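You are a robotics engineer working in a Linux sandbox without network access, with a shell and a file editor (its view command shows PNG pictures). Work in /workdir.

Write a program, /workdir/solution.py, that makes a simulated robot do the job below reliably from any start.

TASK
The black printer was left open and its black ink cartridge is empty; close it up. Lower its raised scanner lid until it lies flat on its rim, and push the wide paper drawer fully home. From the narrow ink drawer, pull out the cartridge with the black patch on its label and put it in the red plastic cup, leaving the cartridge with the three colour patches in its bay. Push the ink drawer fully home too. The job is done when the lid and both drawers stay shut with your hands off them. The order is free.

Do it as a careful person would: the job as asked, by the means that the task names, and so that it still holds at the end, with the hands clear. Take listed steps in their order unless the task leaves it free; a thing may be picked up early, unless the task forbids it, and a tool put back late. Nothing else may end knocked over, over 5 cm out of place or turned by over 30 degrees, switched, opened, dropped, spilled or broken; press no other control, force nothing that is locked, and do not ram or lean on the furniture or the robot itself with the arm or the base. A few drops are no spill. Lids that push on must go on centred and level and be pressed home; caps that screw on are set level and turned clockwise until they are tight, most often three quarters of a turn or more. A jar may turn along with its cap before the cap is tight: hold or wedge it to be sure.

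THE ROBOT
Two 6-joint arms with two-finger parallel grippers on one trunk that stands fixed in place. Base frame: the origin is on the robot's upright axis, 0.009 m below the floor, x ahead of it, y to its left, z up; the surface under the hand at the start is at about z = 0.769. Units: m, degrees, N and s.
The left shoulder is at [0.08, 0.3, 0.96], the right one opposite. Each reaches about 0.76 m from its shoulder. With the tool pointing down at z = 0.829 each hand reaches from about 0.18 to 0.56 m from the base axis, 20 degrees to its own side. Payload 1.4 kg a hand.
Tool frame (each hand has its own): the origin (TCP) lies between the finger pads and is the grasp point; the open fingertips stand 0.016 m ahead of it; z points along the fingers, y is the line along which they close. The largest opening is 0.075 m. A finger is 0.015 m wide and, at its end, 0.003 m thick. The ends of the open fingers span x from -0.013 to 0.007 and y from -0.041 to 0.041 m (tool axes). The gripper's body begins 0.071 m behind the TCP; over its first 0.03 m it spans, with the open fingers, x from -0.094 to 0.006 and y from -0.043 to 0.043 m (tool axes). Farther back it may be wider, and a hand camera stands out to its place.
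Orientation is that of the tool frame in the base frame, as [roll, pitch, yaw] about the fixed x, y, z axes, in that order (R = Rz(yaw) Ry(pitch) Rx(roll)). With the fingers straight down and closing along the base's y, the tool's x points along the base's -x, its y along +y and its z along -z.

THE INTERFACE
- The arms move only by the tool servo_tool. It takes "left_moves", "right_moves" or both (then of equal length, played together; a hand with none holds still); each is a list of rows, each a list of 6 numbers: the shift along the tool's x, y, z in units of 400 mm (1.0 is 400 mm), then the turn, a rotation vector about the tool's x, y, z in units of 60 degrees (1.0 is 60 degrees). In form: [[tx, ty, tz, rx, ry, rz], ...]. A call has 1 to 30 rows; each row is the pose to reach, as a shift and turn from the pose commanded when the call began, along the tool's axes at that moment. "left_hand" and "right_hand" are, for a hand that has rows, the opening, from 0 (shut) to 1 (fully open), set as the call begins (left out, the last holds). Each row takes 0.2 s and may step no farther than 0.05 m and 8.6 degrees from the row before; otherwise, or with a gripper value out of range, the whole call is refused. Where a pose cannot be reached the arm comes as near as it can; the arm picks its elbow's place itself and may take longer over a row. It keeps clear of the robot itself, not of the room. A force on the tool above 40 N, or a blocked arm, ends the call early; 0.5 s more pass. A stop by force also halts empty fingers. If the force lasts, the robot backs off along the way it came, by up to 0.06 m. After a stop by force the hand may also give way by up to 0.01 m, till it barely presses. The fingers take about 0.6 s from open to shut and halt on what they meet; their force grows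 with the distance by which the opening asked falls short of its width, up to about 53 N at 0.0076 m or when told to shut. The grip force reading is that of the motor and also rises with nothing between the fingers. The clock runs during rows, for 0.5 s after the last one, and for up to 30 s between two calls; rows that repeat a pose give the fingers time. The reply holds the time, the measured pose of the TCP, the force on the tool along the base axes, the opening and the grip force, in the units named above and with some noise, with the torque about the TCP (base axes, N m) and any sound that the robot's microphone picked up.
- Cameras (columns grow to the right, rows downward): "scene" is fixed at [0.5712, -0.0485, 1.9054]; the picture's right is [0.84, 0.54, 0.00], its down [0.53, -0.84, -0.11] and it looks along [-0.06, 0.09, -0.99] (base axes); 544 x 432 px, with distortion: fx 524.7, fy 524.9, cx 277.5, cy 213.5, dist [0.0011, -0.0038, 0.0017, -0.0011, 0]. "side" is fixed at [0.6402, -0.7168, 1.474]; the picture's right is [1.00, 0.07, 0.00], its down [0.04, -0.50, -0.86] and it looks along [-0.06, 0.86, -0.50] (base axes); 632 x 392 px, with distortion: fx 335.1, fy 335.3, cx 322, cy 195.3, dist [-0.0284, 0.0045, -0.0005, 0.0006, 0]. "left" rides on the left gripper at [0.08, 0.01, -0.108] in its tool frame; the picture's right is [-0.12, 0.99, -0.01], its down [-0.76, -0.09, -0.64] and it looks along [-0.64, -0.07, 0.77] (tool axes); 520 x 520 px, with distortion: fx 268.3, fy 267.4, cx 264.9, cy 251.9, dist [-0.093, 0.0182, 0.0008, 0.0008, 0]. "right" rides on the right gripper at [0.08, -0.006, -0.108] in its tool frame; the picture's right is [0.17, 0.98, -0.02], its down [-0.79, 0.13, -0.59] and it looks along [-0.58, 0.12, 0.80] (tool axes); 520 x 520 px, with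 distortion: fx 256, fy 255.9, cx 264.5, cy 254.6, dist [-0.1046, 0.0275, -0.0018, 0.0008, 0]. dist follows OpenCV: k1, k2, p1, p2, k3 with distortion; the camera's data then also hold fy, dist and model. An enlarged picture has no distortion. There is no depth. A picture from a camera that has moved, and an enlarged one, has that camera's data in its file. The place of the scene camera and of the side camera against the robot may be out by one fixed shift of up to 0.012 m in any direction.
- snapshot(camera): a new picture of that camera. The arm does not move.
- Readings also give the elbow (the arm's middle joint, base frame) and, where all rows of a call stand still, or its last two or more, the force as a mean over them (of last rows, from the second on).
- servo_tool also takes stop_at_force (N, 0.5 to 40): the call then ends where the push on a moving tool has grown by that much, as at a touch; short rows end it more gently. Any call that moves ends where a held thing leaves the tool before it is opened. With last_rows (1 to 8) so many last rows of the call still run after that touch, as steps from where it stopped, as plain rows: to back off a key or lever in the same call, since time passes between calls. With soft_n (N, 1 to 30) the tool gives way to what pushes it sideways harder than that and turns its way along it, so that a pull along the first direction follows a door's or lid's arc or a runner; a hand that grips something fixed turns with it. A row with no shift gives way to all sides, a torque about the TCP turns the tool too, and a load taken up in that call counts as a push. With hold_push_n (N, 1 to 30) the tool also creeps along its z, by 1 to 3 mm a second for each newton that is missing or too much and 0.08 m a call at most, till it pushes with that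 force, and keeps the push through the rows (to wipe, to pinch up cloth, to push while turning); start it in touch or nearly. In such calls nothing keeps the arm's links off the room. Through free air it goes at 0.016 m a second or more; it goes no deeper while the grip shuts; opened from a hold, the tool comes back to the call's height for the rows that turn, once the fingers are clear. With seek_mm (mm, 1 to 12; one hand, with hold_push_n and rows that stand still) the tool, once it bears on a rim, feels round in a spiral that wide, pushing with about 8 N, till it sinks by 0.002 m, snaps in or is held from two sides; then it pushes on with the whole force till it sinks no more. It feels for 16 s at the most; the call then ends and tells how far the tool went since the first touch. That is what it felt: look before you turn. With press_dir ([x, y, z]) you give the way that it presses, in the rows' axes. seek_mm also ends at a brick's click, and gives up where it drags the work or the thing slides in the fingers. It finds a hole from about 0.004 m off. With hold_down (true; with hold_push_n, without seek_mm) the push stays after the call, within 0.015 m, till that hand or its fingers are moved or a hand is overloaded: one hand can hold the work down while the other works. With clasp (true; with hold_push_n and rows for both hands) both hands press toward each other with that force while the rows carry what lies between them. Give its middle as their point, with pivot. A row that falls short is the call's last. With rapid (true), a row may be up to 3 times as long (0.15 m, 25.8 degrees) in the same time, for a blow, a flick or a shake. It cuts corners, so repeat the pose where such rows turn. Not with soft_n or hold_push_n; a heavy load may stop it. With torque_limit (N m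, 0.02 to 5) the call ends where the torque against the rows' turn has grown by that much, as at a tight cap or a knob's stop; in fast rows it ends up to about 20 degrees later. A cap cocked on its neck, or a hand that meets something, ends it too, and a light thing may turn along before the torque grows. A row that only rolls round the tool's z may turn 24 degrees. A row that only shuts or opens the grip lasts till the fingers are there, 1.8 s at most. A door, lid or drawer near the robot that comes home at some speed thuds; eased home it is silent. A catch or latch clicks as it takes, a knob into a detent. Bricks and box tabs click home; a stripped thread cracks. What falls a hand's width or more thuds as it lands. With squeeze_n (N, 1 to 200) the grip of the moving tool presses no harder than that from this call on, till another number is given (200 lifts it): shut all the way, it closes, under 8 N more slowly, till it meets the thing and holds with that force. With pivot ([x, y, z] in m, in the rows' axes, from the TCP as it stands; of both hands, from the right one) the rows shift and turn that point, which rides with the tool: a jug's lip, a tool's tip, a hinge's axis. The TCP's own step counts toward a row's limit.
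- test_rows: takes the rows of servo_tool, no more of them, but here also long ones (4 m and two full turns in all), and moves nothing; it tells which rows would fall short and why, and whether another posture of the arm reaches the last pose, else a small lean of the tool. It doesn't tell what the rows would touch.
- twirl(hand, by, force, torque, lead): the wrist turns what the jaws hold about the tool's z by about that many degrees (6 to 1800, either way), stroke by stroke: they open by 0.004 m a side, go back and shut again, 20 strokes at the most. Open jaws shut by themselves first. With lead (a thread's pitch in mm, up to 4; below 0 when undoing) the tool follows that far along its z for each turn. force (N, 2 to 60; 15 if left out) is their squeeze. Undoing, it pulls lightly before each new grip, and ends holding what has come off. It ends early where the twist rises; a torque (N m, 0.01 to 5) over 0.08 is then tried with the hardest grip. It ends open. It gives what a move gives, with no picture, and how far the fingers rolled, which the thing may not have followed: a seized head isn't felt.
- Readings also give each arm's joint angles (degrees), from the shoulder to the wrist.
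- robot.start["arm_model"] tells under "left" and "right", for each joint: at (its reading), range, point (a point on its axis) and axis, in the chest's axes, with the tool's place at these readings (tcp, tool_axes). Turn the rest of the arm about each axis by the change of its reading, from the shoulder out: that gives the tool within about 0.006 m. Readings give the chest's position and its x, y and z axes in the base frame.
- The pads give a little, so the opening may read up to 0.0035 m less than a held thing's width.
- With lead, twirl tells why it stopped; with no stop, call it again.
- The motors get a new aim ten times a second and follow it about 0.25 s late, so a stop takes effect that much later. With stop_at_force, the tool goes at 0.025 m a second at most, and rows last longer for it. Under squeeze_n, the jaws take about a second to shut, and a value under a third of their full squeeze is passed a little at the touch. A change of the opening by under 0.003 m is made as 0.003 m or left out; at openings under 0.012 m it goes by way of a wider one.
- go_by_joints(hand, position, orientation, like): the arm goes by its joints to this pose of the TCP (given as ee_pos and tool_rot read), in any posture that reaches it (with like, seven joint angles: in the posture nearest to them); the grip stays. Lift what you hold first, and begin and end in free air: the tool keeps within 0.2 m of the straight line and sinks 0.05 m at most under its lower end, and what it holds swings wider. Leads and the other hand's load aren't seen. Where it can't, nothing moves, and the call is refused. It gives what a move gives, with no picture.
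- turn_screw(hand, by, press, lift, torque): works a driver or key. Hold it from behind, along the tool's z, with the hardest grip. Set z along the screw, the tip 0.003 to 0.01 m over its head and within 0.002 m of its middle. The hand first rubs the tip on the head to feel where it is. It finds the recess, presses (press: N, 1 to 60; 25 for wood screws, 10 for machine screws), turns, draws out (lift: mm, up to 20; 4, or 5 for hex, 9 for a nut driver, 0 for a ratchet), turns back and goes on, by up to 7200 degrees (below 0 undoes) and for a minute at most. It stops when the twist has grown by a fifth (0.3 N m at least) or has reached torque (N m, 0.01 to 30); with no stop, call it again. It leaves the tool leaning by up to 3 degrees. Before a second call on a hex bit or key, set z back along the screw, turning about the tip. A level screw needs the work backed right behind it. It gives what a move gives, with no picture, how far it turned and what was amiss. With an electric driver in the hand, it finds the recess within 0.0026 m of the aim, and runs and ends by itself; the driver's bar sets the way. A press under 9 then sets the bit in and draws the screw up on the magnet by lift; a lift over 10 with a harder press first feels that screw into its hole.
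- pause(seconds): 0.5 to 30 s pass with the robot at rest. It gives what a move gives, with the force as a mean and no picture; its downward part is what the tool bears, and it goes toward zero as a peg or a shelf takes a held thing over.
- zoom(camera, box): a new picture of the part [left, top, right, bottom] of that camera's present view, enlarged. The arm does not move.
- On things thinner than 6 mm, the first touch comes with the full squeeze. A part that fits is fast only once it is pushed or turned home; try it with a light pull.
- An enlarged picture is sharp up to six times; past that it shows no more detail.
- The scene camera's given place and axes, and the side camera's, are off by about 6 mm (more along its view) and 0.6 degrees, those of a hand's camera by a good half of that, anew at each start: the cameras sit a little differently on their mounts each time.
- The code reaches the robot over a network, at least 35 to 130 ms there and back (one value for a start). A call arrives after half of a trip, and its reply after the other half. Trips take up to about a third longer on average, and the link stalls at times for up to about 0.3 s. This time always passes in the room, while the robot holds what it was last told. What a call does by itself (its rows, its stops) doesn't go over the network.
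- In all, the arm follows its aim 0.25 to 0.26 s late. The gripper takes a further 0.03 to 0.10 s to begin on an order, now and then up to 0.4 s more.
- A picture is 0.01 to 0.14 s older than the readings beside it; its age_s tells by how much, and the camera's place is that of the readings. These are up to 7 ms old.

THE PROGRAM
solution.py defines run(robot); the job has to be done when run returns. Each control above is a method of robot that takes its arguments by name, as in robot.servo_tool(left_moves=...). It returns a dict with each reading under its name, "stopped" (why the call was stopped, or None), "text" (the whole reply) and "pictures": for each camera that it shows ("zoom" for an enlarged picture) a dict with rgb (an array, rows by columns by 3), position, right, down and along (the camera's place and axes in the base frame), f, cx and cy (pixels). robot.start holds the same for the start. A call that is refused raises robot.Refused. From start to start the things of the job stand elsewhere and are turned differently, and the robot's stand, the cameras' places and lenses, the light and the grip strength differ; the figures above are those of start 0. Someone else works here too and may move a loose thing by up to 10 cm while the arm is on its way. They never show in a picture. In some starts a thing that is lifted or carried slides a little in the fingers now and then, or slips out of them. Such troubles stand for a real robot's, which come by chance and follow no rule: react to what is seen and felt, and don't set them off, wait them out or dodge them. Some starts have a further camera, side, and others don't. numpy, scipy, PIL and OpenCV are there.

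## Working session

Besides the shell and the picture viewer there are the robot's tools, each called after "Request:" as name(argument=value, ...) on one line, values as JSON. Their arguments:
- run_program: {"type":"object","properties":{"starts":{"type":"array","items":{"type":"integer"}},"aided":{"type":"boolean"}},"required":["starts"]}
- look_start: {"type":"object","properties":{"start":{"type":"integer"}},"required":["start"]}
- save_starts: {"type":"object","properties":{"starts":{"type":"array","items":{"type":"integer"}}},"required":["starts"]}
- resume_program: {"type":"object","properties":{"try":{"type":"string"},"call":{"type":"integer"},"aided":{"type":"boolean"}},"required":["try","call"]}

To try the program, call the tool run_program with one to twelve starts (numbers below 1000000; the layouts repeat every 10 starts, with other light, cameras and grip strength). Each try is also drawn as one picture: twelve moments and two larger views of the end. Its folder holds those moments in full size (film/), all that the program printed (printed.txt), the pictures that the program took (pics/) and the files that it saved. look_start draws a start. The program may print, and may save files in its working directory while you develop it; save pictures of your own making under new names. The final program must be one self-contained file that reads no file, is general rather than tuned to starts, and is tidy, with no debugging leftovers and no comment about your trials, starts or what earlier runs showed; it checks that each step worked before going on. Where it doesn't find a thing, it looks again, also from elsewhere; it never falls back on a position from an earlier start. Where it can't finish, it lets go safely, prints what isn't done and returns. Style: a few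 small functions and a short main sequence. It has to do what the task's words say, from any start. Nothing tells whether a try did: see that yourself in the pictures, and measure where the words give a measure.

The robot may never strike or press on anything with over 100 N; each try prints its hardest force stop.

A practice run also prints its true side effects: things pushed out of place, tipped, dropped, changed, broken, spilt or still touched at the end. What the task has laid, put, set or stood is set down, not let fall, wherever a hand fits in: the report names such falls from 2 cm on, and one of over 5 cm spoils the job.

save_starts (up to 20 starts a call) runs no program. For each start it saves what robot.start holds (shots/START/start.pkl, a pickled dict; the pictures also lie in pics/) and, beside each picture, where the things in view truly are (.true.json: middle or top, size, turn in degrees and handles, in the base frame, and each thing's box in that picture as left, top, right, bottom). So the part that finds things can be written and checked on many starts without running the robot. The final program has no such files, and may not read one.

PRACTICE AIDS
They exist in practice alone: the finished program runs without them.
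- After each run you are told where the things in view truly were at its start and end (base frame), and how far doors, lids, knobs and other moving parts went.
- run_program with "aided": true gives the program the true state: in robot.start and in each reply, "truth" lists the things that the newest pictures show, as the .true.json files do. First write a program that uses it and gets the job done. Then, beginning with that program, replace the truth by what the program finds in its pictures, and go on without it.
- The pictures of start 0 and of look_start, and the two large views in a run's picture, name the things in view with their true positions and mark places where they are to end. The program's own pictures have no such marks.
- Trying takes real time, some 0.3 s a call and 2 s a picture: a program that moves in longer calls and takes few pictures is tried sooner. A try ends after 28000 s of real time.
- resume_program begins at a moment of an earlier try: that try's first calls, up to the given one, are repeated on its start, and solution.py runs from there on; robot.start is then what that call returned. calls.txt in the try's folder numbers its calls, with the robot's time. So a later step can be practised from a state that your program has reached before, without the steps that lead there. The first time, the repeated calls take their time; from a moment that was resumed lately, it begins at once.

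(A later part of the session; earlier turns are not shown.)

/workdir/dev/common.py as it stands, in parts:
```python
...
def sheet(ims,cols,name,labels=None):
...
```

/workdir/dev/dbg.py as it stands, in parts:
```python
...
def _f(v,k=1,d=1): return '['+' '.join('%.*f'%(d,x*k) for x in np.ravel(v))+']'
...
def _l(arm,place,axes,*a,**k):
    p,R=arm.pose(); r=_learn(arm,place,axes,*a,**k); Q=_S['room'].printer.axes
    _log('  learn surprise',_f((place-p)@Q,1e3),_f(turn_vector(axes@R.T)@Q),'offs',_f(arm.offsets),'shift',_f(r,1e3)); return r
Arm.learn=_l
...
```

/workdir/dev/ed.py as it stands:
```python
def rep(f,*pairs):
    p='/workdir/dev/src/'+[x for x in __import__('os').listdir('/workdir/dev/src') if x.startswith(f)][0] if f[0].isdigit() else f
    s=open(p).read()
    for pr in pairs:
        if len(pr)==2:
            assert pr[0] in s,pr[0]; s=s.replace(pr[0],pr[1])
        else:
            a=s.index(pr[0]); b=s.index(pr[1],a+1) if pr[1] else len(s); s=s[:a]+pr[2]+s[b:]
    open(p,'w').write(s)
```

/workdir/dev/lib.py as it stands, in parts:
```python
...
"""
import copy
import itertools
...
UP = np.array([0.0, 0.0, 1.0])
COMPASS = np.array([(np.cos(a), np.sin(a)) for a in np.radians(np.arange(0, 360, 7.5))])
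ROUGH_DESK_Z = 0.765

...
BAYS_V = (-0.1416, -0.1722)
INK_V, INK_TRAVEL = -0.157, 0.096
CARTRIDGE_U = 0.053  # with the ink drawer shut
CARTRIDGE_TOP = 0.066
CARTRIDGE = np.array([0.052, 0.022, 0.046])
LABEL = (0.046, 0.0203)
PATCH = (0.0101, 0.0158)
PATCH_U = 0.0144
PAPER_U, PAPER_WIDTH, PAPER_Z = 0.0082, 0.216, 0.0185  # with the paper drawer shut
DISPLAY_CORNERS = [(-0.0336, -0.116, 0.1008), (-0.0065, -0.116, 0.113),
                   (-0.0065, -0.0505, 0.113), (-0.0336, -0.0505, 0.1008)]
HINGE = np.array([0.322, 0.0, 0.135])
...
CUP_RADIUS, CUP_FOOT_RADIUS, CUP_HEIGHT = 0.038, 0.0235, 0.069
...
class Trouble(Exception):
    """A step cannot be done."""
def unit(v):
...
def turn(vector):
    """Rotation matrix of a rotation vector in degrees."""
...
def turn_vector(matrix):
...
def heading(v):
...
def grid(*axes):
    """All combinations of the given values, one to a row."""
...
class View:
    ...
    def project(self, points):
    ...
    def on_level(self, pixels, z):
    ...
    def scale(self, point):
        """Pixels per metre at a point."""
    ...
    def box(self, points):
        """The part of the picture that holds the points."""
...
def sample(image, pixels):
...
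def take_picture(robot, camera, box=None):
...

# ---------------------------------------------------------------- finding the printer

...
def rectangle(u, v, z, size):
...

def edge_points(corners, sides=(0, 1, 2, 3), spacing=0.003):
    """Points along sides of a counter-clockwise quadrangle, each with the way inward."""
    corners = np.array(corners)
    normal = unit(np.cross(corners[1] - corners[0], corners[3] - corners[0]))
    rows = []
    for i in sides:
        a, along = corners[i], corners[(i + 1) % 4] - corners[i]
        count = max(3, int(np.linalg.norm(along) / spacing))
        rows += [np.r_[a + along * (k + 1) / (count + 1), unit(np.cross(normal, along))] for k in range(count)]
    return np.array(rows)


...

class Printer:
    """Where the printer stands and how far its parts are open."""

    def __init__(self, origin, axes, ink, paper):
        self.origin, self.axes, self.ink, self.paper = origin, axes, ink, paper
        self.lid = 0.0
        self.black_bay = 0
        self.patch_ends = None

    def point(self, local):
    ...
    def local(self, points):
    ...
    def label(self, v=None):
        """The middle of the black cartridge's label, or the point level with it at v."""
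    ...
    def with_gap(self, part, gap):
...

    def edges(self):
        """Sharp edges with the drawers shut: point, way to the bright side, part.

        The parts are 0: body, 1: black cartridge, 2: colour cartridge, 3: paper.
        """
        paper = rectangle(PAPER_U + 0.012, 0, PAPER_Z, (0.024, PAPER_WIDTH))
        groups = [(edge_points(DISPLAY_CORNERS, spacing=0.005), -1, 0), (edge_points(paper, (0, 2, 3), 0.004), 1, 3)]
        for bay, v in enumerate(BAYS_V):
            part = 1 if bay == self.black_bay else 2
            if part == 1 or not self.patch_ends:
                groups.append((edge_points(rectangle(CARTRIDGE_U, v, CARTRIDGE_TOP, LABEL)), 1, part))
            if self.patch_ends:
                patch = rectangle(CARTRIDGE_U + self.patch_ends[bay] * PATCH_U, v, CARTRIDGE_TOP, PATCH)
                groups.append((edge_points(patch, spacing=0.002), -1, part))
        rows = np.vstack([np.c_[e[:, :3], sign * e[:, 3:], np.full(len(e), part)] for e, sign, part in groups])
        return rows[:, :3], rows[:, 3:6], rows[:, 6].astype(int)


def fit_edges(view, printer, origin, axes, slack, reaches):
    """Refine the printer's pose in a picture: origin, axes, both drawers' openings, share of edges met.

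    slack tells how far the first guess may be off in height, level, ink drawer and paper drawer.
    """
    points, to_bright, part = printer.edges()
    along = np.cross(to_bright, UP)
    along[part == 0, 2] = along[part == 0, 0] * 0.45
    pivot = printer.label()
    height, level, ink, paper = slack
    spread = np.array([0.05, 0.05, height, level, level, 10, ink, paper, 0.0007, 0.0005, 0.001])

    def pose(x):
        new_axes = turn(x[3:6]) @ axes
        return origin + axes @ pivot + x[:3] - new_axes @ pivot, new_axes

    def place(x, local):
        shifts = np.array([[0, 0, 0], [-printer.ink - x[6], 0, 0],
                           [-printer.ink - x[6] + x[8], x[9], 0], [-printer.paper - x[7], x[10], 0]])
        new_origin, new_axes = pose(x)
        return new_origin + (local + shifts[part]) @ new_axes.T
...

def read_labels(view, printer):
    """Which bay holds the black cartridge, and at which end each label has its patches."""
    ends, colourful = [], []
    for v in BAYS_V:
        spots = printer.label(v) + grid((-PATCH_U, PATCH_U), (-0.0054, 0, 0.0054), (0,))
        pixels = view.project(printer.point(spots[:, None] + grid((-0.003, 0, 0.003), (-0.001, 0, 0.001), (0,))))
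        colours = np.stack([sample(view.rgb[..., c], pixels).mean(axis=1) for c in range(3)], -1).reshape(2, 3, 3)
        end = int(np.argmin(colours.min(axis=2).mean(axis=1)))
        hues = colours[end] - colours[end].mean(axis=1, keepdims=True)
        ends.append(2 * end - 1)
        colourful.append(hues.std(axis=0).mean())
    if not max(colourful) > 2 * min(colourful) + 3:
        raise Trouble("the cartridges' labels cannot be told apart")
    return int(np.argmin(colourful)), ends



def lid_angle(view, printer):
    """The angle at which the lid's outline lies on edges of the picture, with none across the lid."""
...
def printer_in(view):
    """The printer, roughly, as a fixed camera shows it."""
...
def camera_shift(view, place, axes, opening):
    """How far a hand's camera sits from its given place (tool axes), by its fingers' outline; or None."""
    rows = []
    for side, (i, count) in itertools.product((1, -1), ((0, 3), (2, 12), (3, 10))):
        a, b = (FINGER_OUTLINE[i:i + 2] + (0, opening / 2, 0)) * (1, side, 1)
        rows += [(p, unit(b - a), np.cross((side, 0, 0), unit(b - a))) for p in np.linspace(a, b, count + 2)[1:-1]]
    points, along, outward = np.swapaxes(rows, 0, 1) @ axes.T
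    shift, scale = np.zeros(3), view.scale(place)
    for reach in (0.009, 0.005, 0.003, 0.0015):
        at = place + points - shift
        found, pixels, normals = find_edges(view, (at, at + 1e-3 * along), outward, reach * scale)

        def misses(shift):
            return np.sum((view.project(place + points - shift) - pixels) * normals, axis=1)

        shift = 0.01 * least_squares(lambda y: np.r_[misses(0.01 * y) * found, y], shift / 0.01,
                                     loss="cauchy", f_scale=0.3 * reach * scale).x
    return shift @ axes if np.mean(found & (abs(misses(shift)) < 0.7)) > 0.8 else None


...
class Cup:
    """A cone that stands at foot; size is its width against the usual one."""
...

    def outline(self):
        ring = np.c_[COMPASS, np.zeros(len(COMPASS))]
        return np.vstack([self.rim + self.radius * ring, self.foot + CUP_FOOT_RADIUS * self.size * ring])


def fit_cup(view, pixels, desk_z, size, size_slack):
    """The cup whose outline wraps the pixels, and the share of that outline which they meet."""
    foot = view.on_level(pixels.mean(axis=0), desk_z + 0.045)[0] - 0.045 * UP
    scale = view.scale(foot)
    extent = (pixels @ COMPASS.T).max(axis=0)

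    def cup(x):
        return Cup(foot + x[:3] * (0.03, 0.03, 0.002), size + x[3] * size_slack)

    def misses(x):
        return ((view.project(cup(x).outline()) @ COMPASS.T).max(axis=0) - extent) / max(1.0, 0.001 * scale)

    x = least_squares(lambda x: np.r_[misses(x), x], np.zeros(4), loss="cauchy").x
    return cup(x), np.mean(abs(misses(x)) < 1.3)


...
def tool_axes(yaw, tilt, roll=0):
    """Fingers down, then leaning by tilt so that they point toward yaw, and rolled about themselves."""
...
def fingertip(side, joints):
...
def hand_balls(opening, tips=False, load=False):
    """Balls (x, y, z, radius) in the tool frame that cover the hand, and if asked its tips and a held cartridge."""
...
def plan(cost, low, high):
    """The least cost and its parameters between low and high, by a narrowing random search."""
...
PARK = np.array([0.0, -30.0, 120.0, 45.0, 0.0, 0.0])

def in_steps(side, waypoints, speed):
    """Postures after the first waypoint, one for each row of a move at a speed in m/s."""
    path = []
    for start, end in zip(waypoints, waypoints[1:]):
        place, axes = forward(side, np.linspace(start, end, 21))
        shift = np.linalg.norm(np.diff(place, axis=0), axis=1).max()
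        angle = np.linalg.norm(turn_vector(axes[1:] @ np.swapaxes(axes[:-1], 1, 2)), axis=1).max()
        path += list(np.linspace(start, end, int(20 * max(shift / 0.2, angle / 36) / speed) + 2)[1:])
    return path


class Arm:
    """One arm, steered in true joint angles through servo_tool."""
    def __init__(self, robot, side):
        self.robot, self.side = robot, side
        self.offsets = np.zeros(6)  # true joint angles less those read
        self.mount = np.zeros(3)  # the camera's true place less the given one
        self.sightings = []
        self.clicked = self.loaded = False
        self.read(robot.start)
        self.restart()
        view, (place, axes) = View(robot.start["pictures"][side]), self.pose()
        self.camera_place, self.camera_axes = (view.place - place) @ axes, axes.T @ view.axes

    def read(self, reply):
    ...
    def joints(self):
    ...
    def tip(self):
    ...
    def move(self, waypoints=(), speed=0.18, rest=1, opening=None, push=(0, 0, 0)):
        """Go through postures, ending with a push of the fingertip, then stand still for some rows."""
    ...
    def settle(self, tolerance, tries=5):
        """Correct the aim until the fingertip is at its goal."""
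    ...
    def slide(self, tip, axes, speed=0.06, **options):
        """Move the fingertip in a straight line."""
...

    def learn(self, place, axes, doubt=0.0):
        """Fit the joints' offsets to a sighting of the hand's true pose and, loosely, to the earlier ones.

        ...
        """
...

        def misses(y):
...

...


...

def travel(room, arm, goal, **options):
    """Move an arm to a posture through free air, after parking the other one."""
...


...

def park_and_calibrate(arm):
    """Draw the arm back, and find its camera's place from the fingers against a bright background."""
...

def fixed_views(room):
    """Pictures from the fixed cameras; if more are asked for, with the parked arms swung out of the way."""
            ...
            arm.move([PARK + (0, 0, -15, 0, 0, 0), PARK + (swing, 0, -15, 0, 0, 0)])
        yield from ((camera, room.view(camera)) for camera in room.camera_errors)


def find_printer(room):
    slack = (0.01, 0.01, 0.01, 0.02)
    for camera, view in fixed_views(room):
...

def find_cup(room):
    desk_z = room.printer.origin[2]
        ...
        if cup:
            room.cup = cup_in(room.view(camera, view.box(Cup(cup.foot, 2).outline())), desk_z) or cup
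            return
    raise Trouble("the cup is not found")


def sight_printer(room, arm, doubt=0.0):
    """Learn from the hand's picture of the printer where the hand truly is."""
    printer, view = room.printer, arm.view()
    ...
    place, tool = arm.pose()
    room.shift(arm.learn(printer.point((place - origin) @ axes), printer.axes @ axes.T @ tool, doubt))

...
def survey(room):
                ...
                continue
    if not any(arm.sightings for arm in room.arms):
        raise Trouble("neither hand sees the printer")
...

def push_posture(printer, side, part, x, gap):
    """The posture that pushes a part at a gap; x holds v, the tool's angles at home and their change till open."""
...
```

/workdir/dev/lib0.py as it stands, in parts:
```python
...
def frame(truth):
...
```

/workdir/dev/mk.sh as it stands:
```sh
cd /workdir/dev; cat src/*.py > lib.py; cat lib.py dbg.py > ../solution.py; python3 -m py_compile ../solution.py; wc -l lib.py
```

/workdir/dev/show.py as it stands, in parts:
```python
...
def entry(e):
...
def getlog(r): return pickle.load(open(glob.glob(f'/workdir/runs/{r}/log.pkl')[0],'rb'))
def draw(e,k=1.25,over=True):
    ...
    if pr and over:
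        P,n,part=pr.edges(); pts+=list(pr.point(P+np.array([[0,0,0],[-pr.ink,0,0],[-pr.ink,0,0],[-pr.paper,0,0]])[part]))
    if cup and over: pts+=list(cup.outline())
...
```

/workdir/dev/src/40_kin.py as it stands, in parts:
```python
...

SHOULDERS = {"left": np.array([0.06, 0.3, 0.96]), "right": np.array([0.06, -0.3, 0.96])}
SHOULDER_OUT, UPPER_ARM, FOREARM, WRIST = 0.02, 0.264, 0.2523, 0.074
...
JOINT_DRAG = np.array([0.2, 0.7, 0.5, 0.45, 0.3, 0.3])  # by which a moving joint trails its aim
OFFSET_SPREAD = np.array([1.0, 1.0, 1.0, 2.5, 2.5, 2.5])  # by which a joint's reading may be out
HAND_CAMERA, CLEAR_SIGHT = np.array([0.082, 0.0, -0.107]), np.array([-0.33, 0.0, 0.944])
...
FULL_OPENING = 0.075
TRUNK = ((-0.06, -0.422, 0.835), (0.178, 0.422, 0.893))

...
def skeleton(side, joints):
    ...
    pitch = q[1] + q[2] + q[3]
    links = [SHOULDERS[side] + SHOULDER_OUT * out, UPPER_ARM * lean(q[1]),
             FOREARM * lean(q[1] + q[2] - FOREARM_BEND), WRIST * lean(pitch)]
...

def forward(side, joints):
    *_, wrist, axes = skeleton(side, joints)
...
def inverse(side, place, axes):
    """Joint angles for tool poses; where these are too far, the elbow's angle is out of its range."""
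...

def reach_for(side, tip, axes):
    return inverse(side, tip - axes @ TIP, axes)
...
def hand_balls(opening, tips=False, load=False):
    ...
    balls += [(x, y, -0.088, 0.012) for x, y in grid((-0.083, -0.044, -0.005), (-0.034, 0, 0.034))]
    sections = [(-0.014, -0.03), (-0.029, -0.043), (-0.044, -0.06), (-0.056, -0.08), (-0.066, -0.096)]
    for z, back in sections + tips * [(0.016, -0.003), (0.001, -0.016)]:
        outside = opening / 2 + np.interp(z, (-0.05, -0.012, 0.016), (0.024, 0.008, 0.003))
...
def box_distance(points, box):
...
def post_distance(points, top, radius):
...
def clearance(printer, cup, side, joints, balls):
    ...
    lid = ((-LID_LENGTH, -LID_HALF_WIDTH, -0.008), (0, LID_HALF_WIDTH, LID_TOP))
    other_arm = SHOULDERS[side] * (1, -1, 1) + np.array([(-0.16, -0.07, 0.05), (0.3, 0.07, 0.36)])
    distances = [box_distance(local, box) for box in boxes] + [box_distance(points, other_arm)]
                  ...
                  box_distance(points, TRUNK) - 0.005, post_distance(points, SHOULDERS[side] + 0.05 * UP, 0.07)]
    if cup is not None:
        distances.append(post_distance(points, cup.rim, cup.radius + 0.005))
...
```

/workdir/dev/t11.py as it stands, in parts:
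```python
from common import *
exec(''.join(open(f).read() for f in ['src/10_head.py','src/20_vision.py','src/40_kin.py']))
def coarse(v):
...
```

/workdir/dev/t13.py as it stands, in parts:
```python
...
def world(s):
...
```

View /workdir/tmp/a.png

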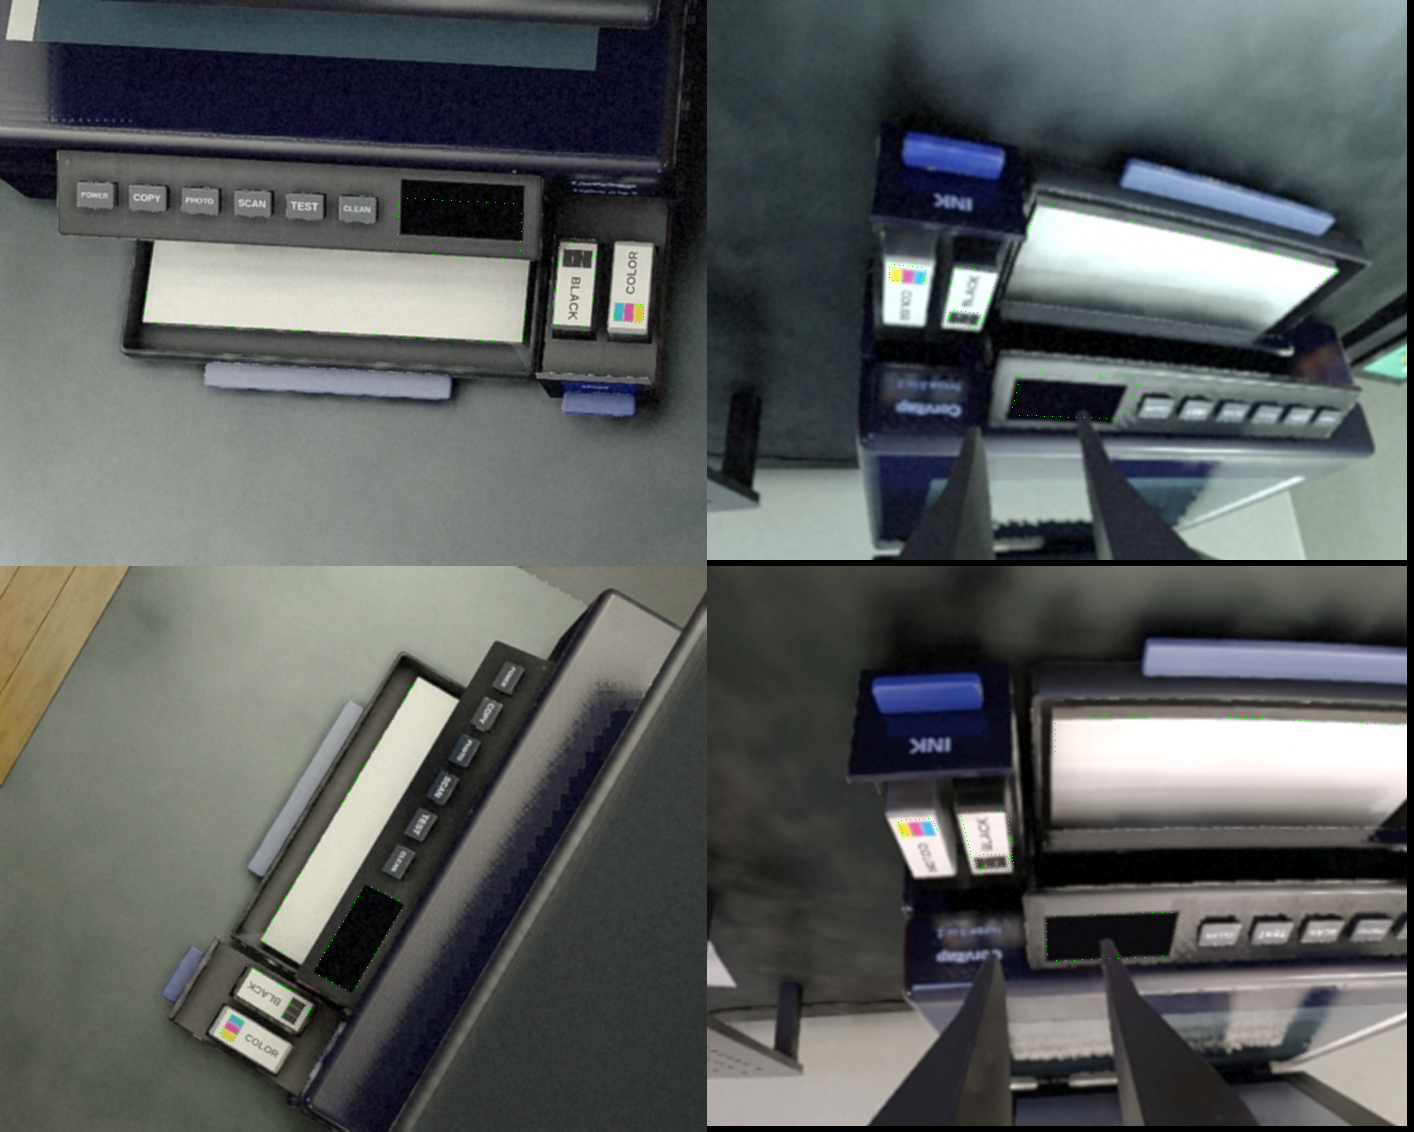

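```bash
cd /workdir/dev; python3 - <<'E'
from ed import rep
import re
s=open('src/40_kin.py').read()
s=s.replace("SHOULDERS[side] * (1, -1, 1)","XX").replace("SHOULDERS[side]","base"); s=re.sub(r"\bside\b(?=[,)])","base",s)
open('src/40_kin.py','w').write(s)
rep('40',("TRUNK = ((-0.06, -0.422, 0.835), (0.178, 0.422, 0.893))","# Boxes as seen from an arm's base, with y outward.\nTRUNK = ((-0.125, -0.727, -0.13), (0.123, 0.127, -0.062))\nPARKED_ARM = ((-0.16, -0.67, 0.05), (0.3, -0.53, 0.36))"),
("    other_arm = XX","    if cup is not None","""    own = (points - base) * (1, np.sign(base[1]), 1)
    distances = [box_distance(local, box) for box in boxes]
    distances += [box_distance((local - HINGE) @ turn([0, printer.lid, 0]), lid), local[..., 2],
                  box_distance(own, TRUNK), box_distance(own, PARKED_ARM), post_distance(own, 0.05 * UP, 0.07)]
"""),("sections = [(-0.014","sections = [(-0.006, -0.022), (-0.014"),("(0.001, -0.016)","(0.005, -0.013)"),("SHOULDERS","ARM_BASES"),
("OFFSET_SPREAD = np.array([1.0, 1.0, 1.0, 2.5, 2.5, 2.5])  # by which a joint's reading may be out","ERROR_SPREAD = np.array([1, 1, 1, 2.5, 2.5, 2.5, 0.01, 0.01, 0.014])  # of the joints' readings and the base's place"))
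for f in('50_arm','60_survey','70_push','80_cartridge'):
    s=open(f'src/{f}.py').read()
    s=re.sub(r"(forward|inverse|fingertip|reach_for|give|in_steps)\((self|arm)\.side",r"\1(\2.base",s)
    s=re.sub(r"(room\.cup|self\.cup|None|printer), arm\.side",r"\1, arm.base",s)
    s=s.replace("in_steps(side","in_steps(base").replace("forward(side","forward(base").replace("(printer, side,","(printer, base,").replace("reach_for(side","reach_for(base").replace("SHOULDERS","ARM_BASES")
    open(f'src/{f}.py','w').write(s)
rep('50',("self.reading = inverse(self.base,","self.reading = inverse(ARM_BASES[self.side],"),
("        self.offsets = np.zeros(6)","        self.base = ARM_BASES[side]  # in the frame in which the fixed camera places things\n        self.offsets = np.zeros(6)"),
("    def learn(","def travel(",'''    def learn(self, place, axes):
        """Fit the joints' offsets and the base to a sighting of the hand's pose and, loosely, to earlier ones."""
        self.sightings.append((self.reading, place, axes))
        readings, places, turns = map(np.array, zip(*self.sightings))
        slack = np.r_[np.full(len(places) - 1, 0.003), 0.0002][:, None]

        def misses(y):
            offsets, shift = np.split(y * ERROR_SPREAD, [6])
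            place, axes = forward(ARM_BASES[self.side] + shift, readings + offsets)
            twists = turn_vector(axes @ np.swapaxes(turns, 1, 2))
            return np.r_[((place - places) / slack).ravel(), twists.ravel() / 0.6, y]

        offsets, shift = np.split(least_squares(misses, np.zeros(9)).x * ERROR_SPREAD, [6])
        self.goal, self.offsets, self.base = self.goal + offsets - self.offsets, offsets, ARM_BASES[self.side] + shift


class Room:
    """What is known about the robot and the things on the desk."""

    def __init__(self, robot):
        self.robot = robot
        self.arms = [Arm(robot, side) for side in ARM_BASES]
        self.cameras = [name for name in ("scene", "side") if name in robot.start["pictures"]]
        self.printer = self.cup = None

    def view(self, camera, box=None):
        return take_picture(self.robot, camera, box)

    def strain(self, arm, joints, balls):
        return strain(self.printer, self.cup, arm.base, joints, balls)


'''))
rep('60',("room.camera_errors","room.cameras"),("def find_printer","def find_cup",'''def fit_printer(view, printer):
    """Measure a roughly placed printer in an enlarged picture; tells whether it fits."""
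    slack, ahead = (0.01, 0.01, 0.01, 0.02), printer.axes[:, 0]
    printer.origin, printer.axes, printer.ink, printer.paper, _ = fit_edges(
        view, printer, printer.origin, printer.axes, slack, (0.01, 0.006, 0.003))
    printer.black_bay, printer.patch_ends = read_labels(view, printer)
    fits = []
    for more in np.arange(0.06, 0.105, 0.004) - printer.ink:
        guess = printer.with_gap("ink", printer.ink + more).with_gap("paper", printer.paper + more)
        fits.append(fit_edges(view, guess, printer.origin + more * ahead, printer.axes, slack, (0.003, 0.001)))
    printer.origin, printer.axes, printer.ink, printer.paper, met = max(fits, key=lambda fit: sum(fit[-1]))
    return min(met) > 0.5


def find_printer(room):
    for camera, view in fixed_views(room):
        with contextlib.suppress(Trouble):
            printer = printer_in(view)
            if fit_printer(room.view(camera, view.box(printer.point(PRINTER_FRONT))), printer):
                printer.lid = lid_angle(view, printer)
                return printer
    raise Trouble("the printer is not found")


'''),("def sight_printer(room, arm, doubt=0.0)","def sight_printer(room, arm)"),
("    room.shift(arm.learn(printer.point((place - origin) @ axes), printer.axes @ axes.T @ tool, doubt))","    arm.learn(printer.point((place - origin) @ axes), printer.axes @ axes.T @ tool)"),
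("            try:\n                sight_printer","    if not any","            with contextlib.suppress(Trouble):\n                sight_printer(room, arm)\n"),
("            room.cup = cup_in(room.view(camera, view.box(Cup(cup.foot, 2).outline())), desk_z) or cup\n            return\n","            return cup_in(room.view(camera, view.box(Cup(cup.foot, 2).outline())), desk_z) or cup\n"),
("def park_and","PRINTER_FRONT = grid((-0.11, 0.01), (-0.2, 0.13), (0.02, 0.11))\n\n\ndef park_and"))
rep('10',("import copy","import contextlib\nimport copy"))
rep('90',("    find_printer(room)\n    find_cup(room)","    room.printer = find_printer(room)\n    room.cup = find_cup(room)"))
rep('30',("def fit_cup",None,'''def fit_cup(view, pixels, desk_z, size):
    """The cup whose outline wraps the pixels, and the share of that outline which they meet.

    Its distance follows from its size, if that is given, or else from the desk's height.
    """
    foot = view.on_level(pixels.mean(axis=0), desk_z + 0.045)[0] - 0.045 * UP
    spread = (0.03, 0.03, 0.015, 0.002) if size else (0.03, 0.03, 0.001, 0.1)
    extent = (pixels @ COMPASS.T).max(axis=0)

    def cup(x):
        return Cup(foot + (x * spread)[:3], (size or 1) + (x * spread)[3])

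    def misses(x):
        return ((view.project(cup(x).outline()) @ COMPASS.T).max(axis=0) - extent) / max(1, 0.001 * view.scale(foot))

    x = np.zeros(4)
    for loss in ("soft_l1", "cauchy"):
        x = least_squares(lambda x: np.r_[misses(x), x], x, loss=loss, f_scale=0.6).x
    return cup(x), np.mean(abs(misses(x)) < 1.3)


def cup_in(view, desk_z, size=None):
    """The cup as one picture shows it, or None."""
    red, green, blue = np.moveaxis(view.rgb, 2, 0)
    redness = cv2.medianBlur((red - 2.5 * green) * (red > blue), 3)
    _, blobs, stats, _ = cv2.connectedComponentsWithStats((redness > 12).astype(np.uint8))
    for k in [k + 1 for k in np.argsort(-stats[1:, 4])[:3] if stats[k + 1, 4] > 100]:
        pixels = np.argwhere((blobs == k) & (redness > 0.25 * np.median(redness[blobs == k])))[:, ::-1]
        cup, met = fit_cup(view, pixels, desk_z, size)
        if met > 0.65 and abs(cup.size - 1) < 0.2 and abs(cup.foot[2] - desk_z) < 0.025:
            return cup
    return None
'''))
E
sh mk.sh; cat > t14.py <<'E'
from show import *
import lib
ims=[]
_fc=lib.fit_cup
def fc(v,px,*a):
    global PX,R; PX=px; R=_fc(v,px,*a); return R
lib.fit_cup=fc
for r,ii in(('009_start9',(13,14)),('009_start0',(14,29)),('009_start5',(11,26))):
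    L=getlog(r)
    for i in ii:
        v,pr,cup=entry(L[i]); c=cup_in(v,pr.origin[2],cup.size); print(r,i,((R[0].foot-cup.foot)*1e3).round(1),R[1])
        e=dict(L[i],cup=R[0].__dict__,printer=None); im=draw(e,2.5); m=np.zeros(v.white.shape,np.uint8); m[PX[:,1],PX[:,0]]=1
        m=cv2.resize(m,None,fx=2.5,fy=2.5,interpolation=cv2.INTER_NEAREST); im[m>cv2.erode(m,np.ones((3,3)))]=(0,0,255)
        x=int(PX[:,0].mean()*2.5); ims.append(im[:600,x-200:x+200])
sheet(ims,3,'a.png')
E
python3 t14.py
```

```text
1021 lib.py
009_start9 13 [ 5.  -1.1  3.9] 0.9791666666666666
009_start9 14 [ 1.8 -1.6 -2.6] 0.9791666666666666
009_start0 14 [-9.1 -4.2 -7.2] 0.7708333333333334
009_start0 29 [-10.7  -4.7  -5.7] 0.6875
009_start5 11 [-16.6 -28.1  20.5] 0.2708333333333333
009_start5 26 [-17.4 -29.8  15.5] 0.375
```

View /workdir/tmp/a.png

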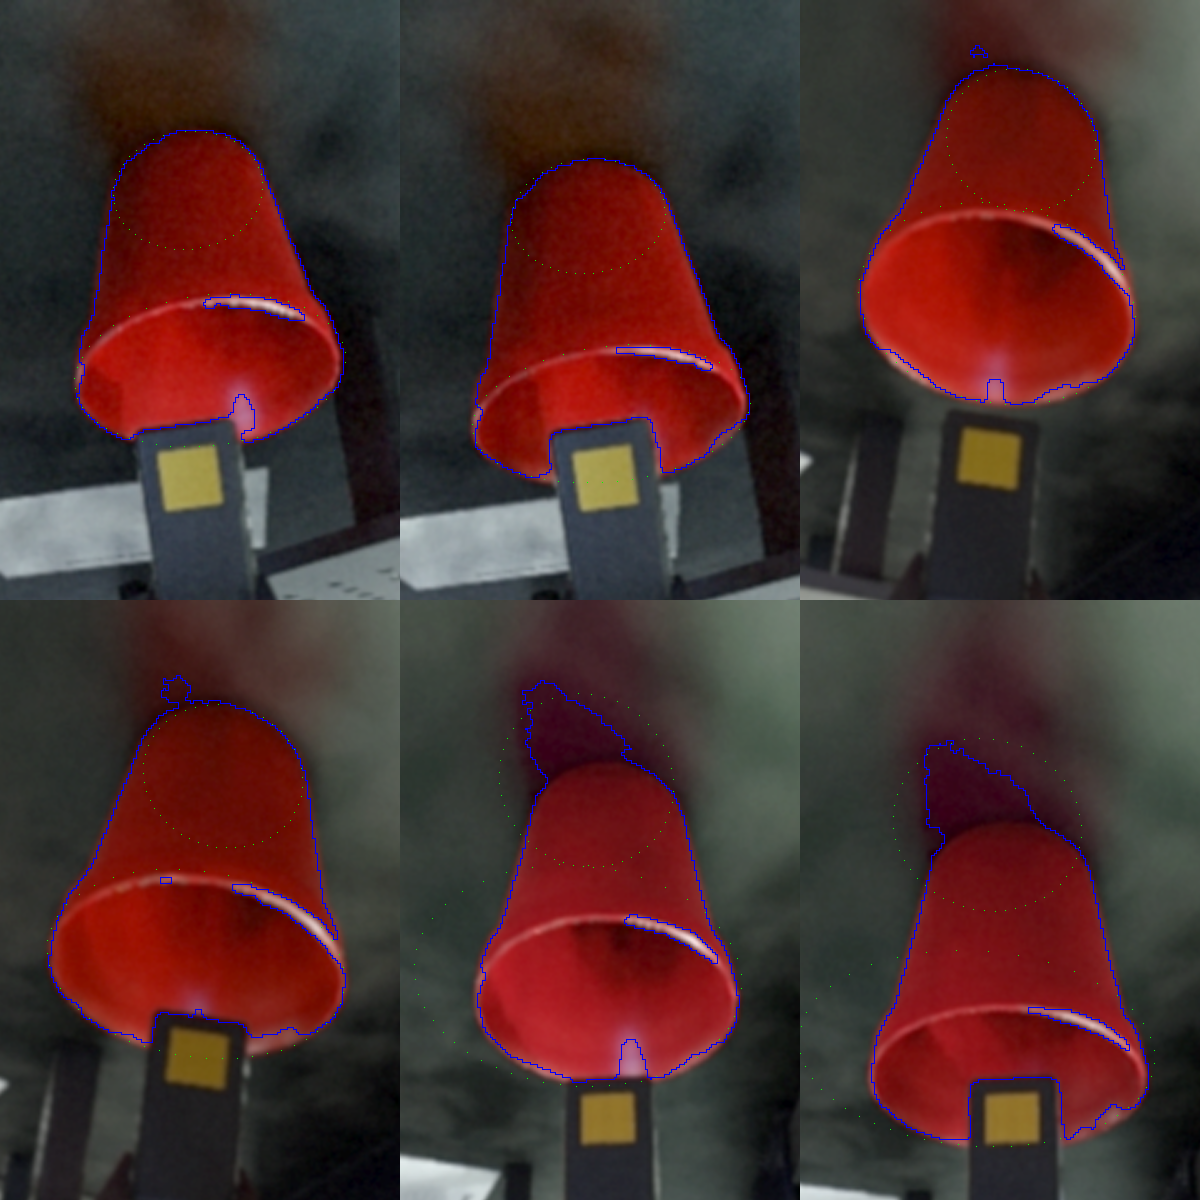

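```bash
cd /workdir/dev; python3 - <<'E'
from ed import rep
rep('20',("def edge_points","class Printer",'''def edge_points(corners, sides=(0, 1, 2, 3), spacing=0.003, bright=1):
    """Edges along sides of a counter-clockwise quadrangle that is brighter (1) or darker (-1) than its ground."""
    corners = np.array(corners)
    normal = bright * unit(np.cross(corners[1] - corners[0], corners[3] - corners[0]))
    rows = []
    for a, b in ((corners[i], corners[(i + 1) % 4]) for i in sides):
        points = np.linspace(a, b, max(3, int(np.linalg.norm(b - a) / spacing)) + 2)[1:-1]
        rows += [(point, unit(b - a), np.cross(normal, unit(b - a))) for point in points]
    return np.array(rows)


'''),
("    def edges(self):","def read_labels",'''    def edges(self):
        """Sharp edges with the drawers shut, of the display, black cartridge, colour cartridge and paper."""
        labels = []
        for bay in (self.black_bay, 1 - self.black_bay):
            edges = edge_points(rectangle(CARTRIDGE_U, BAYS_V[bay], CARTRIDGE_TOP, LABEL))
            if self.patch_ends:
                patch = rectangle(CARTRIDGE_U + self.patch_ends[bay] * PATCH_U, BAYS_V[bay], CARTRIDGE_TOP, PATCH)
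                patch = edge_points(patch, spacing=0.002, bright=-1)
                edges = np.vstack([edges, patch]) if bay == self.black_bay else patch
            labels.append(edges)
        paper = rectangle(PAPER_U + 0.012, 0, PAPER_Z, (0.024, PAPER_WIDTH))
        return [edge_points(DISPLAY_CORNERS, spacing=0.005, bright=-1), *labels, edge_points(paper, (0, 2, 3), 0.004)]


def fit_front(view, printer, origin, axes, slack, reaches):
    """Refine the printer's pose in a picture: origin, axes, both drawers' openings, shares of its edges met.

    slack tells how far the first guess may be off in height, level, ink drawer and paper drawer.
    """
    parts, pivot = printer.edges(), printer.label()
    height, level, ink, paper = slack

    def pose(x):
        new_axes = turn(x[3:6]) @ axes
        return origin + axes @ pivot + x[:3] - new_axes @ pivot, new_axes

    def outline(x):
        shifts = [(0, 0, 0), (-printer.ink - x[6], 0, 0), (x[8] - printer.ink - x[6], x[9], 0),
                  (-printer.paper - x[7], x[10], 0)]
        return placed(np.vstack([placed(part, shift) for part, shift in zip(parts, shifts)]), *pose(x))

    spread = (0.05, 0.05, height, level, level, 10, ink, paper, 0.0007, 0.0005, 0.001)
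    x, met = fit_outline(view, view.white, outline, spread, reaches)
    shares = [np.nansum(m) / max(np.isfinite(m).sum(), 15) for m in np.split(met, np.cumsum([*map(len, parts)])[:3])]
    return (*pose(x), printer.ink + x[6], printer.paper + x[7], shares)


'''),
("    points, along, outward = np.swapaxes",None,'''    shift, met = fit_outline(view, view.white, lambda x: placed(np.array(rows), place - axes @ x, axes),
                             (0.01, 0.01, 0.01), (0.01, 0.006, 0.004, 0.002, 0.001))
    return shift if np.mean(met == 1) > 0.8 else None
'''),
("# ---------------------------------------------------------------- finding the printer",'''def placed(edges, origin, axes=np.eye(3)):
    """Edges, each a point with the ways along it and to its bright side, moved into another frame."""
    return edges @ axes.T + np.outer((1, 0, 0), origin)


def find_edges(view, image, edges, reach):
    """The dark-to-bright step nearest to each expected edge: which were found, their pixels and normals."""
    pixels, ahead, bright = (view.project(edges[:, 0] + 1e-3 * way) for way in (0, edges[:, 1], edges[:, 2]))
    normals = unit(ahead - pixels + 1e-9)[:, ::-1] * (1, -1)
    normals *= np.sign(np.sum(normals * (bright - pixels), axis=1, keepdims=True))
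    steps = np.arange(-np.ceil(reach) - 1, np.ceil(reach) + 1.1, 0.25)
    profile = sample(image, pixels[:, None] + steps[:, None] * normals[:, None])
    rise, steps = np.nan_to_num(profile[:, 8:] - profile[:, :-8]), steps[4:-4]
    peak = np.argmax(rise * (1 - 0.4 * (steps / steps[-1]) ** 2), axis=1)
    height = rise[np.arange(len(rise)), peak]
    weight = np.maximum(rise - 0.6 * height[:, None], 0) * (abs(steps - steps[peak, None]) < 2) + 1e-9
    found = (height > 6) & (peak > 0) & (peak < len(steps) - 1)
    return found, pixels + (weight @ steps / weight.sum(axis=1))[:, None] * normals, normals


def fit_outline(view, image, outline, spread, reaches):
    """The x, within about its spread, for which the edges outline(x) lie on those of an image.

    Edges are sought within each of the reaches in turn. Also tells for each if it is met; NaN out of sight.
    """
    x = np.zeros(len(spread))
    scale = view.scale(outline(x)[:, 0].mean(axis=0))
    for reach in np.maximum(2, scale * np.array(reaches)):
        found, pixels, normals = find_edges(view, image, outline(x), reach)

        def misses(x):
            return np.sum((view.project(outline(x)[:, 0]) - pixels) * normals, axis=1)

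        for _ in range(3):
            weight = found / (1 + (misses(x) / (0.3 * reach)) ** 2)
            x = least_squares(lambda y: np.r_[misses(y * spread) * weight, y], x / spread).x * spread
    met = found & (abs(misses(x)) < max(1, 0.0007 * scale))
    return x, np.where(np.isfinite(sample(image, pixels)), met, np.nan)


# ---------------------------------------------------------------- finding the printer'''))
rep('60',("fit_edges","fit_front"),("view.box(Cup(cup.foot, 2).outline())","view.box(Cup(cup.foot, 2).edges()[:, 0])"))
rep('10',("COMPASS = np.array([(np.cos(a), np.sin(a)) for a in np.radians(np.arange(0, 360, 7.5))])\n",""),("0.0235","0.024"))
rep('30',("    def outline(self)",None,'''    def edges(self):
        """The circles of its rim and foot."""
        out = turn(np.outer(range(0, 360, 6), UP))[:, 0]
        points = np.vstack([self.rim + self.radius * out, self.foot + CUP_FOOT_RADIUS * self.size * out[::2]])
        out = np.vstack([out, out[::2]])
        return np.stack([points, np.cross(UP, out), unit((self.rim + self.foot) / 2 - points)], axis=1)


def fit_cup(view, cup, spread):
    """Refine a cup by its outline in a picture; also gives the share of the outline that is met."""
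    hull = cv2.convexHull(view.project(cup.edges()[:, 0]).astype(np.float32), returnPoints=False).ravel()

    def moved(x):
        return Cup(cup.foot + x[:3], cup.size + x[3])

    x, met = fit_outline(view, view.rgb[..., 0] - view.rgb[..., 1], lambda x: moved(x).edges()[hull],
                         spread, (0.02, 0.01, 0.004, 0.002))
    return moved(x), np.mean(met == 1)


def cup_in(view, desk_z, size=None):
    """The cup as a picture shows it, or None. Its distance follows from its size, if given, or the desk's height."""
    red, green, blue = np.moveaxis(view.rgb, 2, 0)
    mask = cv2.medianBlur(((red > 2.5 * green + 12) & (red > blue)).astype(np.uint8), 3)
    _, _, stats, middles = cv2.connectedComponentsWithStats(mask)
    for k in [k + 1 for k in np.argsort(-stats[1:, 4])[:3] if stats[k + 1, 4] > 100]:
        cup = Cup(view.on_level(middles[k], desk_z + 0.045)[0] - 0.045 * UP, size or 1)
        for _ in range(2):
            cup, met = fit_cup(view, cup, (0.03, 0.03, 0.015, 0.001) if size else (0.03, 0.03, 0.0005, 0.1))
        if met > 0.5 and abs(cup.size - 1) < 0.2 and abs(cup.foot[2] - desk_z) < 0.025:
            return cup
    return None
'''))
rep('dbg.py',("fit_edges","fit_front"),("_f(r,1e3)); return r","_f(arm.base-ARM_BASES[arm.side],1e3,0)); return r"))
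rep('show.py',("        P,n,part=pr.edges()","    if pts:","        for P,d in zip(pr.edges(),(0,pr.ink,pr.ink,pr.paper)): pts+=list(pr.point(P[:,0]-[d,0,0]))\n    if cup and over: pts+=list(cup.edges()[:,0])\n"))
E
cat > src/80_cartridge.py <<'E'


# ---------------------------------------------------------------- the cartridge

GRASP_OPENING = 0.031
GRASP_DEPTH = 0.0105


class Hold:
    """How a hand holds the cartridge: the tool's tilt that keeps it level, and the fingertip from its underside."""

    def __init__(self, tilt, ahead, above=CARTRIDGE[2] - GRASP_DEPTH):
        self.tilt, self.ahead, self.above = tilt, ahead, above

    def pose(self, underside, yaw):
        """Fingertip and tool axes that put the middle of the cartridge's underside at a point."""
        forward_way = turn(np.multiply.outer(yaw, UP))[..., 0]
        return underside + np.asarray(self.ahead)[..., None] * forward_way + self.above * UP, tool_axes(yaw, self.tilt)


def over_bay(printer, hold, height, back=0.0, aside=0.0):
    underside = printer.point(printer.label() + (-back, aside, height - CARTRIDGE[2]))
    return hold.pose(underside, heading(printer.axes[:, 0]))


def plan_grasp(room, arm):
    """Cost and hold of the easiest way for an arm to pull the cartridge, as near its middle as may be."""
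    def cost(x):
        poses = [over_bay(room.printer, Hold(*x.T), height, aside=0.002) for height in (0, 0.06)]
        strains = room.strain(arm, np.array([reach_for(arm.base, *pose) for pose in poses]), hand_balls(GRASP_OPENING))
        return strains.sum(axis=0) + 5 * np.maximum(strains[0] - 0.6, 0) + ((x[:, 0] - 48) / 12) ** 2 + 80 * abs(x[:, 1] - 0.004)

    least, best = plan(cost, (40, -0.014), (58, 0.004))
    return least, Hold(*best)


def plan_cup(room, arm, hold):
    """Cost and heading of the easiest way for an arm to hold the cartridge into the cup."""
    def cost(x):
        postures = np.array([reach_for(arm.base, *hold.pose(room.cup.rim + h * UP, x[:, 0])) for h in (0.05, -0.03)])
        strains = strain(room.printer, None, arm.base, postures, hand_balls(GRASP_OPENING))
        return strains.max(axis=0) + (postures[1, :, 4] / 150) ** 2

    least, (yaw,) = plan(cost, [-150], [150])
    return least, yaw


def check_hold(arm):
    arm.loaded = bool(abs(arm.opening - CARTRIDGE[1]) < 0.005)
    if not arm.loaded:
        raise Trouble("the cartridge is not between the fingers")


def pull_cartridge(room):
    """Grip the black cartridge across its width and draw it up out of its bay. Gives the arm and its hold."""
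    printer = room.printer
    options = [(*plan_grasp(room, arm), arm) for arm in room.arms if arm.sightings]
    _, hold, arm = min(options, key=lambda option: option[0] + plan_cup(room, option[2], option[1])[0])
    aside = np.sign(BAYS_V[printer.black_bay] - INK_V) * 0.0022  # centres one finger between the cartridges
    travel(room, arm, reach_for(arm.base, *over_bay(printer, hold, 0.09, back=0.025)), opening=GRASP_OPENING, rest=3)
    sight_printer(room, arm)
    arm.slide(*over_bay(printer, hold, 0.035 + 0.002 * (hold.tilt - 40), 0.004, aside), rest=2)
    sight_printer(room, arm)
    for height, tolerance in ((0.028, 0.003), (0.018, 0.0012), (0.009, 0.002), (0, 0.0025)):
        arm.slide(*over_bay(printer, hold, height, 0, aside), 0.03)
        arm.settle(tolerance)
    arm.move(opening=0, rest=3)
    check_hold(arm)
    low = arm.tip()[2]
    for height in np.arange(0.012, 0.13, 0.01):
        arm.slide(*over_bay(printer, hold, height), 0.03)
        if arm.tip()[2] > low + 0.042:
            break
    arm.slide(*over_bay(printer, hold, 0.075, 0.015, -0.005), 0.04)
    check_hold(arm)
    printer.ink = 0.1
    return arm, hold


def put_in_cup(room, arm, hold):
    for _ in range(5):
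        _, yaw = plan_cup(room, arm, hold)
        travel(room, arm, reach_for(arm.base, *hold.pose(room.cup.rim + 0.045 * UP, yaw)), speed=0.1, rest=3)
        check_hold(arm)
        expected, seen = room.cup, cup_in(arm.view(), room.printer.origin[2], room.cup.size)
        room.cup = seen or find_cup(room)
        if seen and np.linalg.norm(seen.rim - expected.rim) < 0.025:
            break
    arm.slide(*hold.pose(room.cup.rim + 0.016 * UP, yaw), rest=2)
    room.cup = cup_in(arm.view(), room.printer.origin[2], room.cup.size) or room.cup
    arm.slide(*hold.pose(room.cup.rim + 0.008 * UP, yaw))
    arm.settle(0.0025)
    for height in (-0.002, -0.012, -0.021, -0.029):
        arm.slide(*hold.pose(room.cup.rim + height * UP, yaw), 0.03)
        if arm.tip()[2] > fingertip(arm.base, arm.goal)[2] + 0.005:
            break
    arm.move([arm.joints()], opening=0.034, rest=3)
    arm.loaded = False
    arm.slide(*hold.pose(room.cup.rim + 0.025 * UP, yaw), rest=2)
    arm.view()
E
python3 - <<'E'
from ed import rep
rep('90',("        print(trouble)\n","        print(trouble)\n        for arm in room.arms:\n            arm.view()\n            travel(room, arm, PARK)\n        room.view('scene', room.view('scene').box(room.printer.point(grid((-0.25, 0.01), (-0.4, 0.0), (0.02,)))))\n        return\n"))
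E
sh mk.sh; cat > t14.py <<'E'
from show import *
import lib
_fc=lib.fit_cup
def fc(*a):
    global R; R=_fc(*a); return R
lib.fit_cup=fc
for r,ii in(('009_start9',(4,5,13,14)),('009_start0',(4,5,14,29)),('009_start5',(4,5,11,26))):
    L=getlog(r); cup=entry(L[ii[2]])[2]
    for i in ii:
        v,pr,_=entry(L[i]); c=cup_in(v,pr.origin[2],i>5 and size); size=R[0].size; print(r,i,((R[0].foot-cup.foot)*1e3).round(1),round(size,3),R[1].round(2),L[i]['T']['plastic cup']['size'])
    for i in(0,1): print(camera_shift(entry(L[i])[0],*L[i]['pose'],L[i]['opening']))
    pr=printer_in(entry(L[2])[0]); print(fit_printer(entry(L[3])[0],pr),pr.ink,pr.paper)
E
python3 t14.py; grep mount ../runs/009_start{9,0,5}/out.txt -h | tr -d '\n'; cat > t13b.py <<'E'
from t13 import *
for s in range(10):
    room=world(s); o=[]
    for a in room.arms:
        c,h=plan_grasp(room,a); o.append('%s %.2f t%.0f a%.1f cup %.2f y%.0f'%(a.side,c,h.tilt,h.ahead*1e3,*plan_cup(room,a,h)))
    print(s,*o)
E
python3 t13b.py
```

```text
1018 lib.py
009_start9 4 [-9.1 -0.7  0.3] 1.008 1.0 [0.076, 0.074, 0.071]
009_start9 5 [-9.9 -1.2  0.3] 0.994 1.0 [0.076, 0.074, 0.071]
009_start9 13 [ 4.5 -1.2  4. ] 0.994 0.72 [0.076, 0.074, 0.071]
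009_start9 14 [ 5.3 -1.   3.5] 0.993 0.76 [0.076, 0.074, 0.071]
[ 0.0067 -0.0013  0.0002]
[-0.0007 -0.0001  0.0034]
True 0.10078566249028449 0.08077599517039152
009_start0 4 [7.6 2.5 3.8] 0.996 1.0 [0.075, 0.074, 0.068]
009_start0 5 [8.5 2.  3.8] 0.985 1.0 [0.075, 0.074, 0.068]
009_start0 14 [-8.7 -3.9 -7. ] 0.985 0.94 [0.075, 0.074, 0.068]
009_start0 29 [-9.4 -3.7 -6.5] 0.985 0.8 [0.075, 0.074, 0.068]
[ 0.0006  0.0022 -0.0003]
[-0.0019 -0.0003 -0.0039]
True 0.09741998690272625 0.08041245068775328
009_start5 4 [14.  -0.  13.5] 1.036 0.67 [0.078, 0.076, 0.07]
009_start5 5 [12.9 -0.  13.5] 1.03 0.63 [0.078, 0.076, 0.07]
009_start5 11 [ 1.  -4.3  2.7] 1.03 0.76 [0.078, 0.076, 0.07]
009_start5 26 [ 0.9 -3.7  2.7] 1.03 0.82 [0.078, 0.076, 0.07]
[ 0.0019  0.0014 -0.0004]
[ 0.0011 -0.0012 -0.0017]
True 0.10058508789522452 0.08012086259112175
  mount [6.7 -1.3 0.3]  mount [-0.7 -0.1 3.4]  mount [0.4 2.0 0.6]  mount [-1.9 -0.3 -3.8]  mount [1.9 1.4 -0.3]  mount [1.0 -1.2 -1.6]0 left 4.38 t40 a-2.0 cup 11.98 y-45 right 6.40 t41 a-14.0 cup 0.00 y11
1 left 4.50 t40 a-5.4 cup 9.70 y-94 right 4.52 t40 a-5.4 cup 0.05 y37
2 left 4.49 t40 a-5.3 cup 0.60 y-100 right 4.58 t40 a-5.3 cup 0.08 y78
3 left 4.27 t40 a-2.5 cup 0.01 y-73 right 4.27 t40 a-2.5 cup 0.07 y80
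4 left 4.62 t40 a-5.7 cup 0.02 y-48 right 4.56 t40 a-5.7 cup 0.00 y19
5 left 4.30 t40 a1.4 cup 0.06 y-45 right 225.56 t40 a-9.2 cup 5.80 y90
6 left 4.40 t40 a1.4 cup 14.04 y-47 right 4.52 t40 a1.4 cup 0.00 y8
7 left 4.56 t40 a-6.1 cup 4.48 y-46 right 4.64 t40 a-6.1 cup 0.00 y17
8 left 4.33 t40 a1.4 cup 0.04 y-30 right 206.38 t40 a4.0 cup 6.47 y61
9 left 3.96 t40 a1.4 cup 0.00 y-63 right 73.33 t46 a4.0 cup 0.08 y68
```

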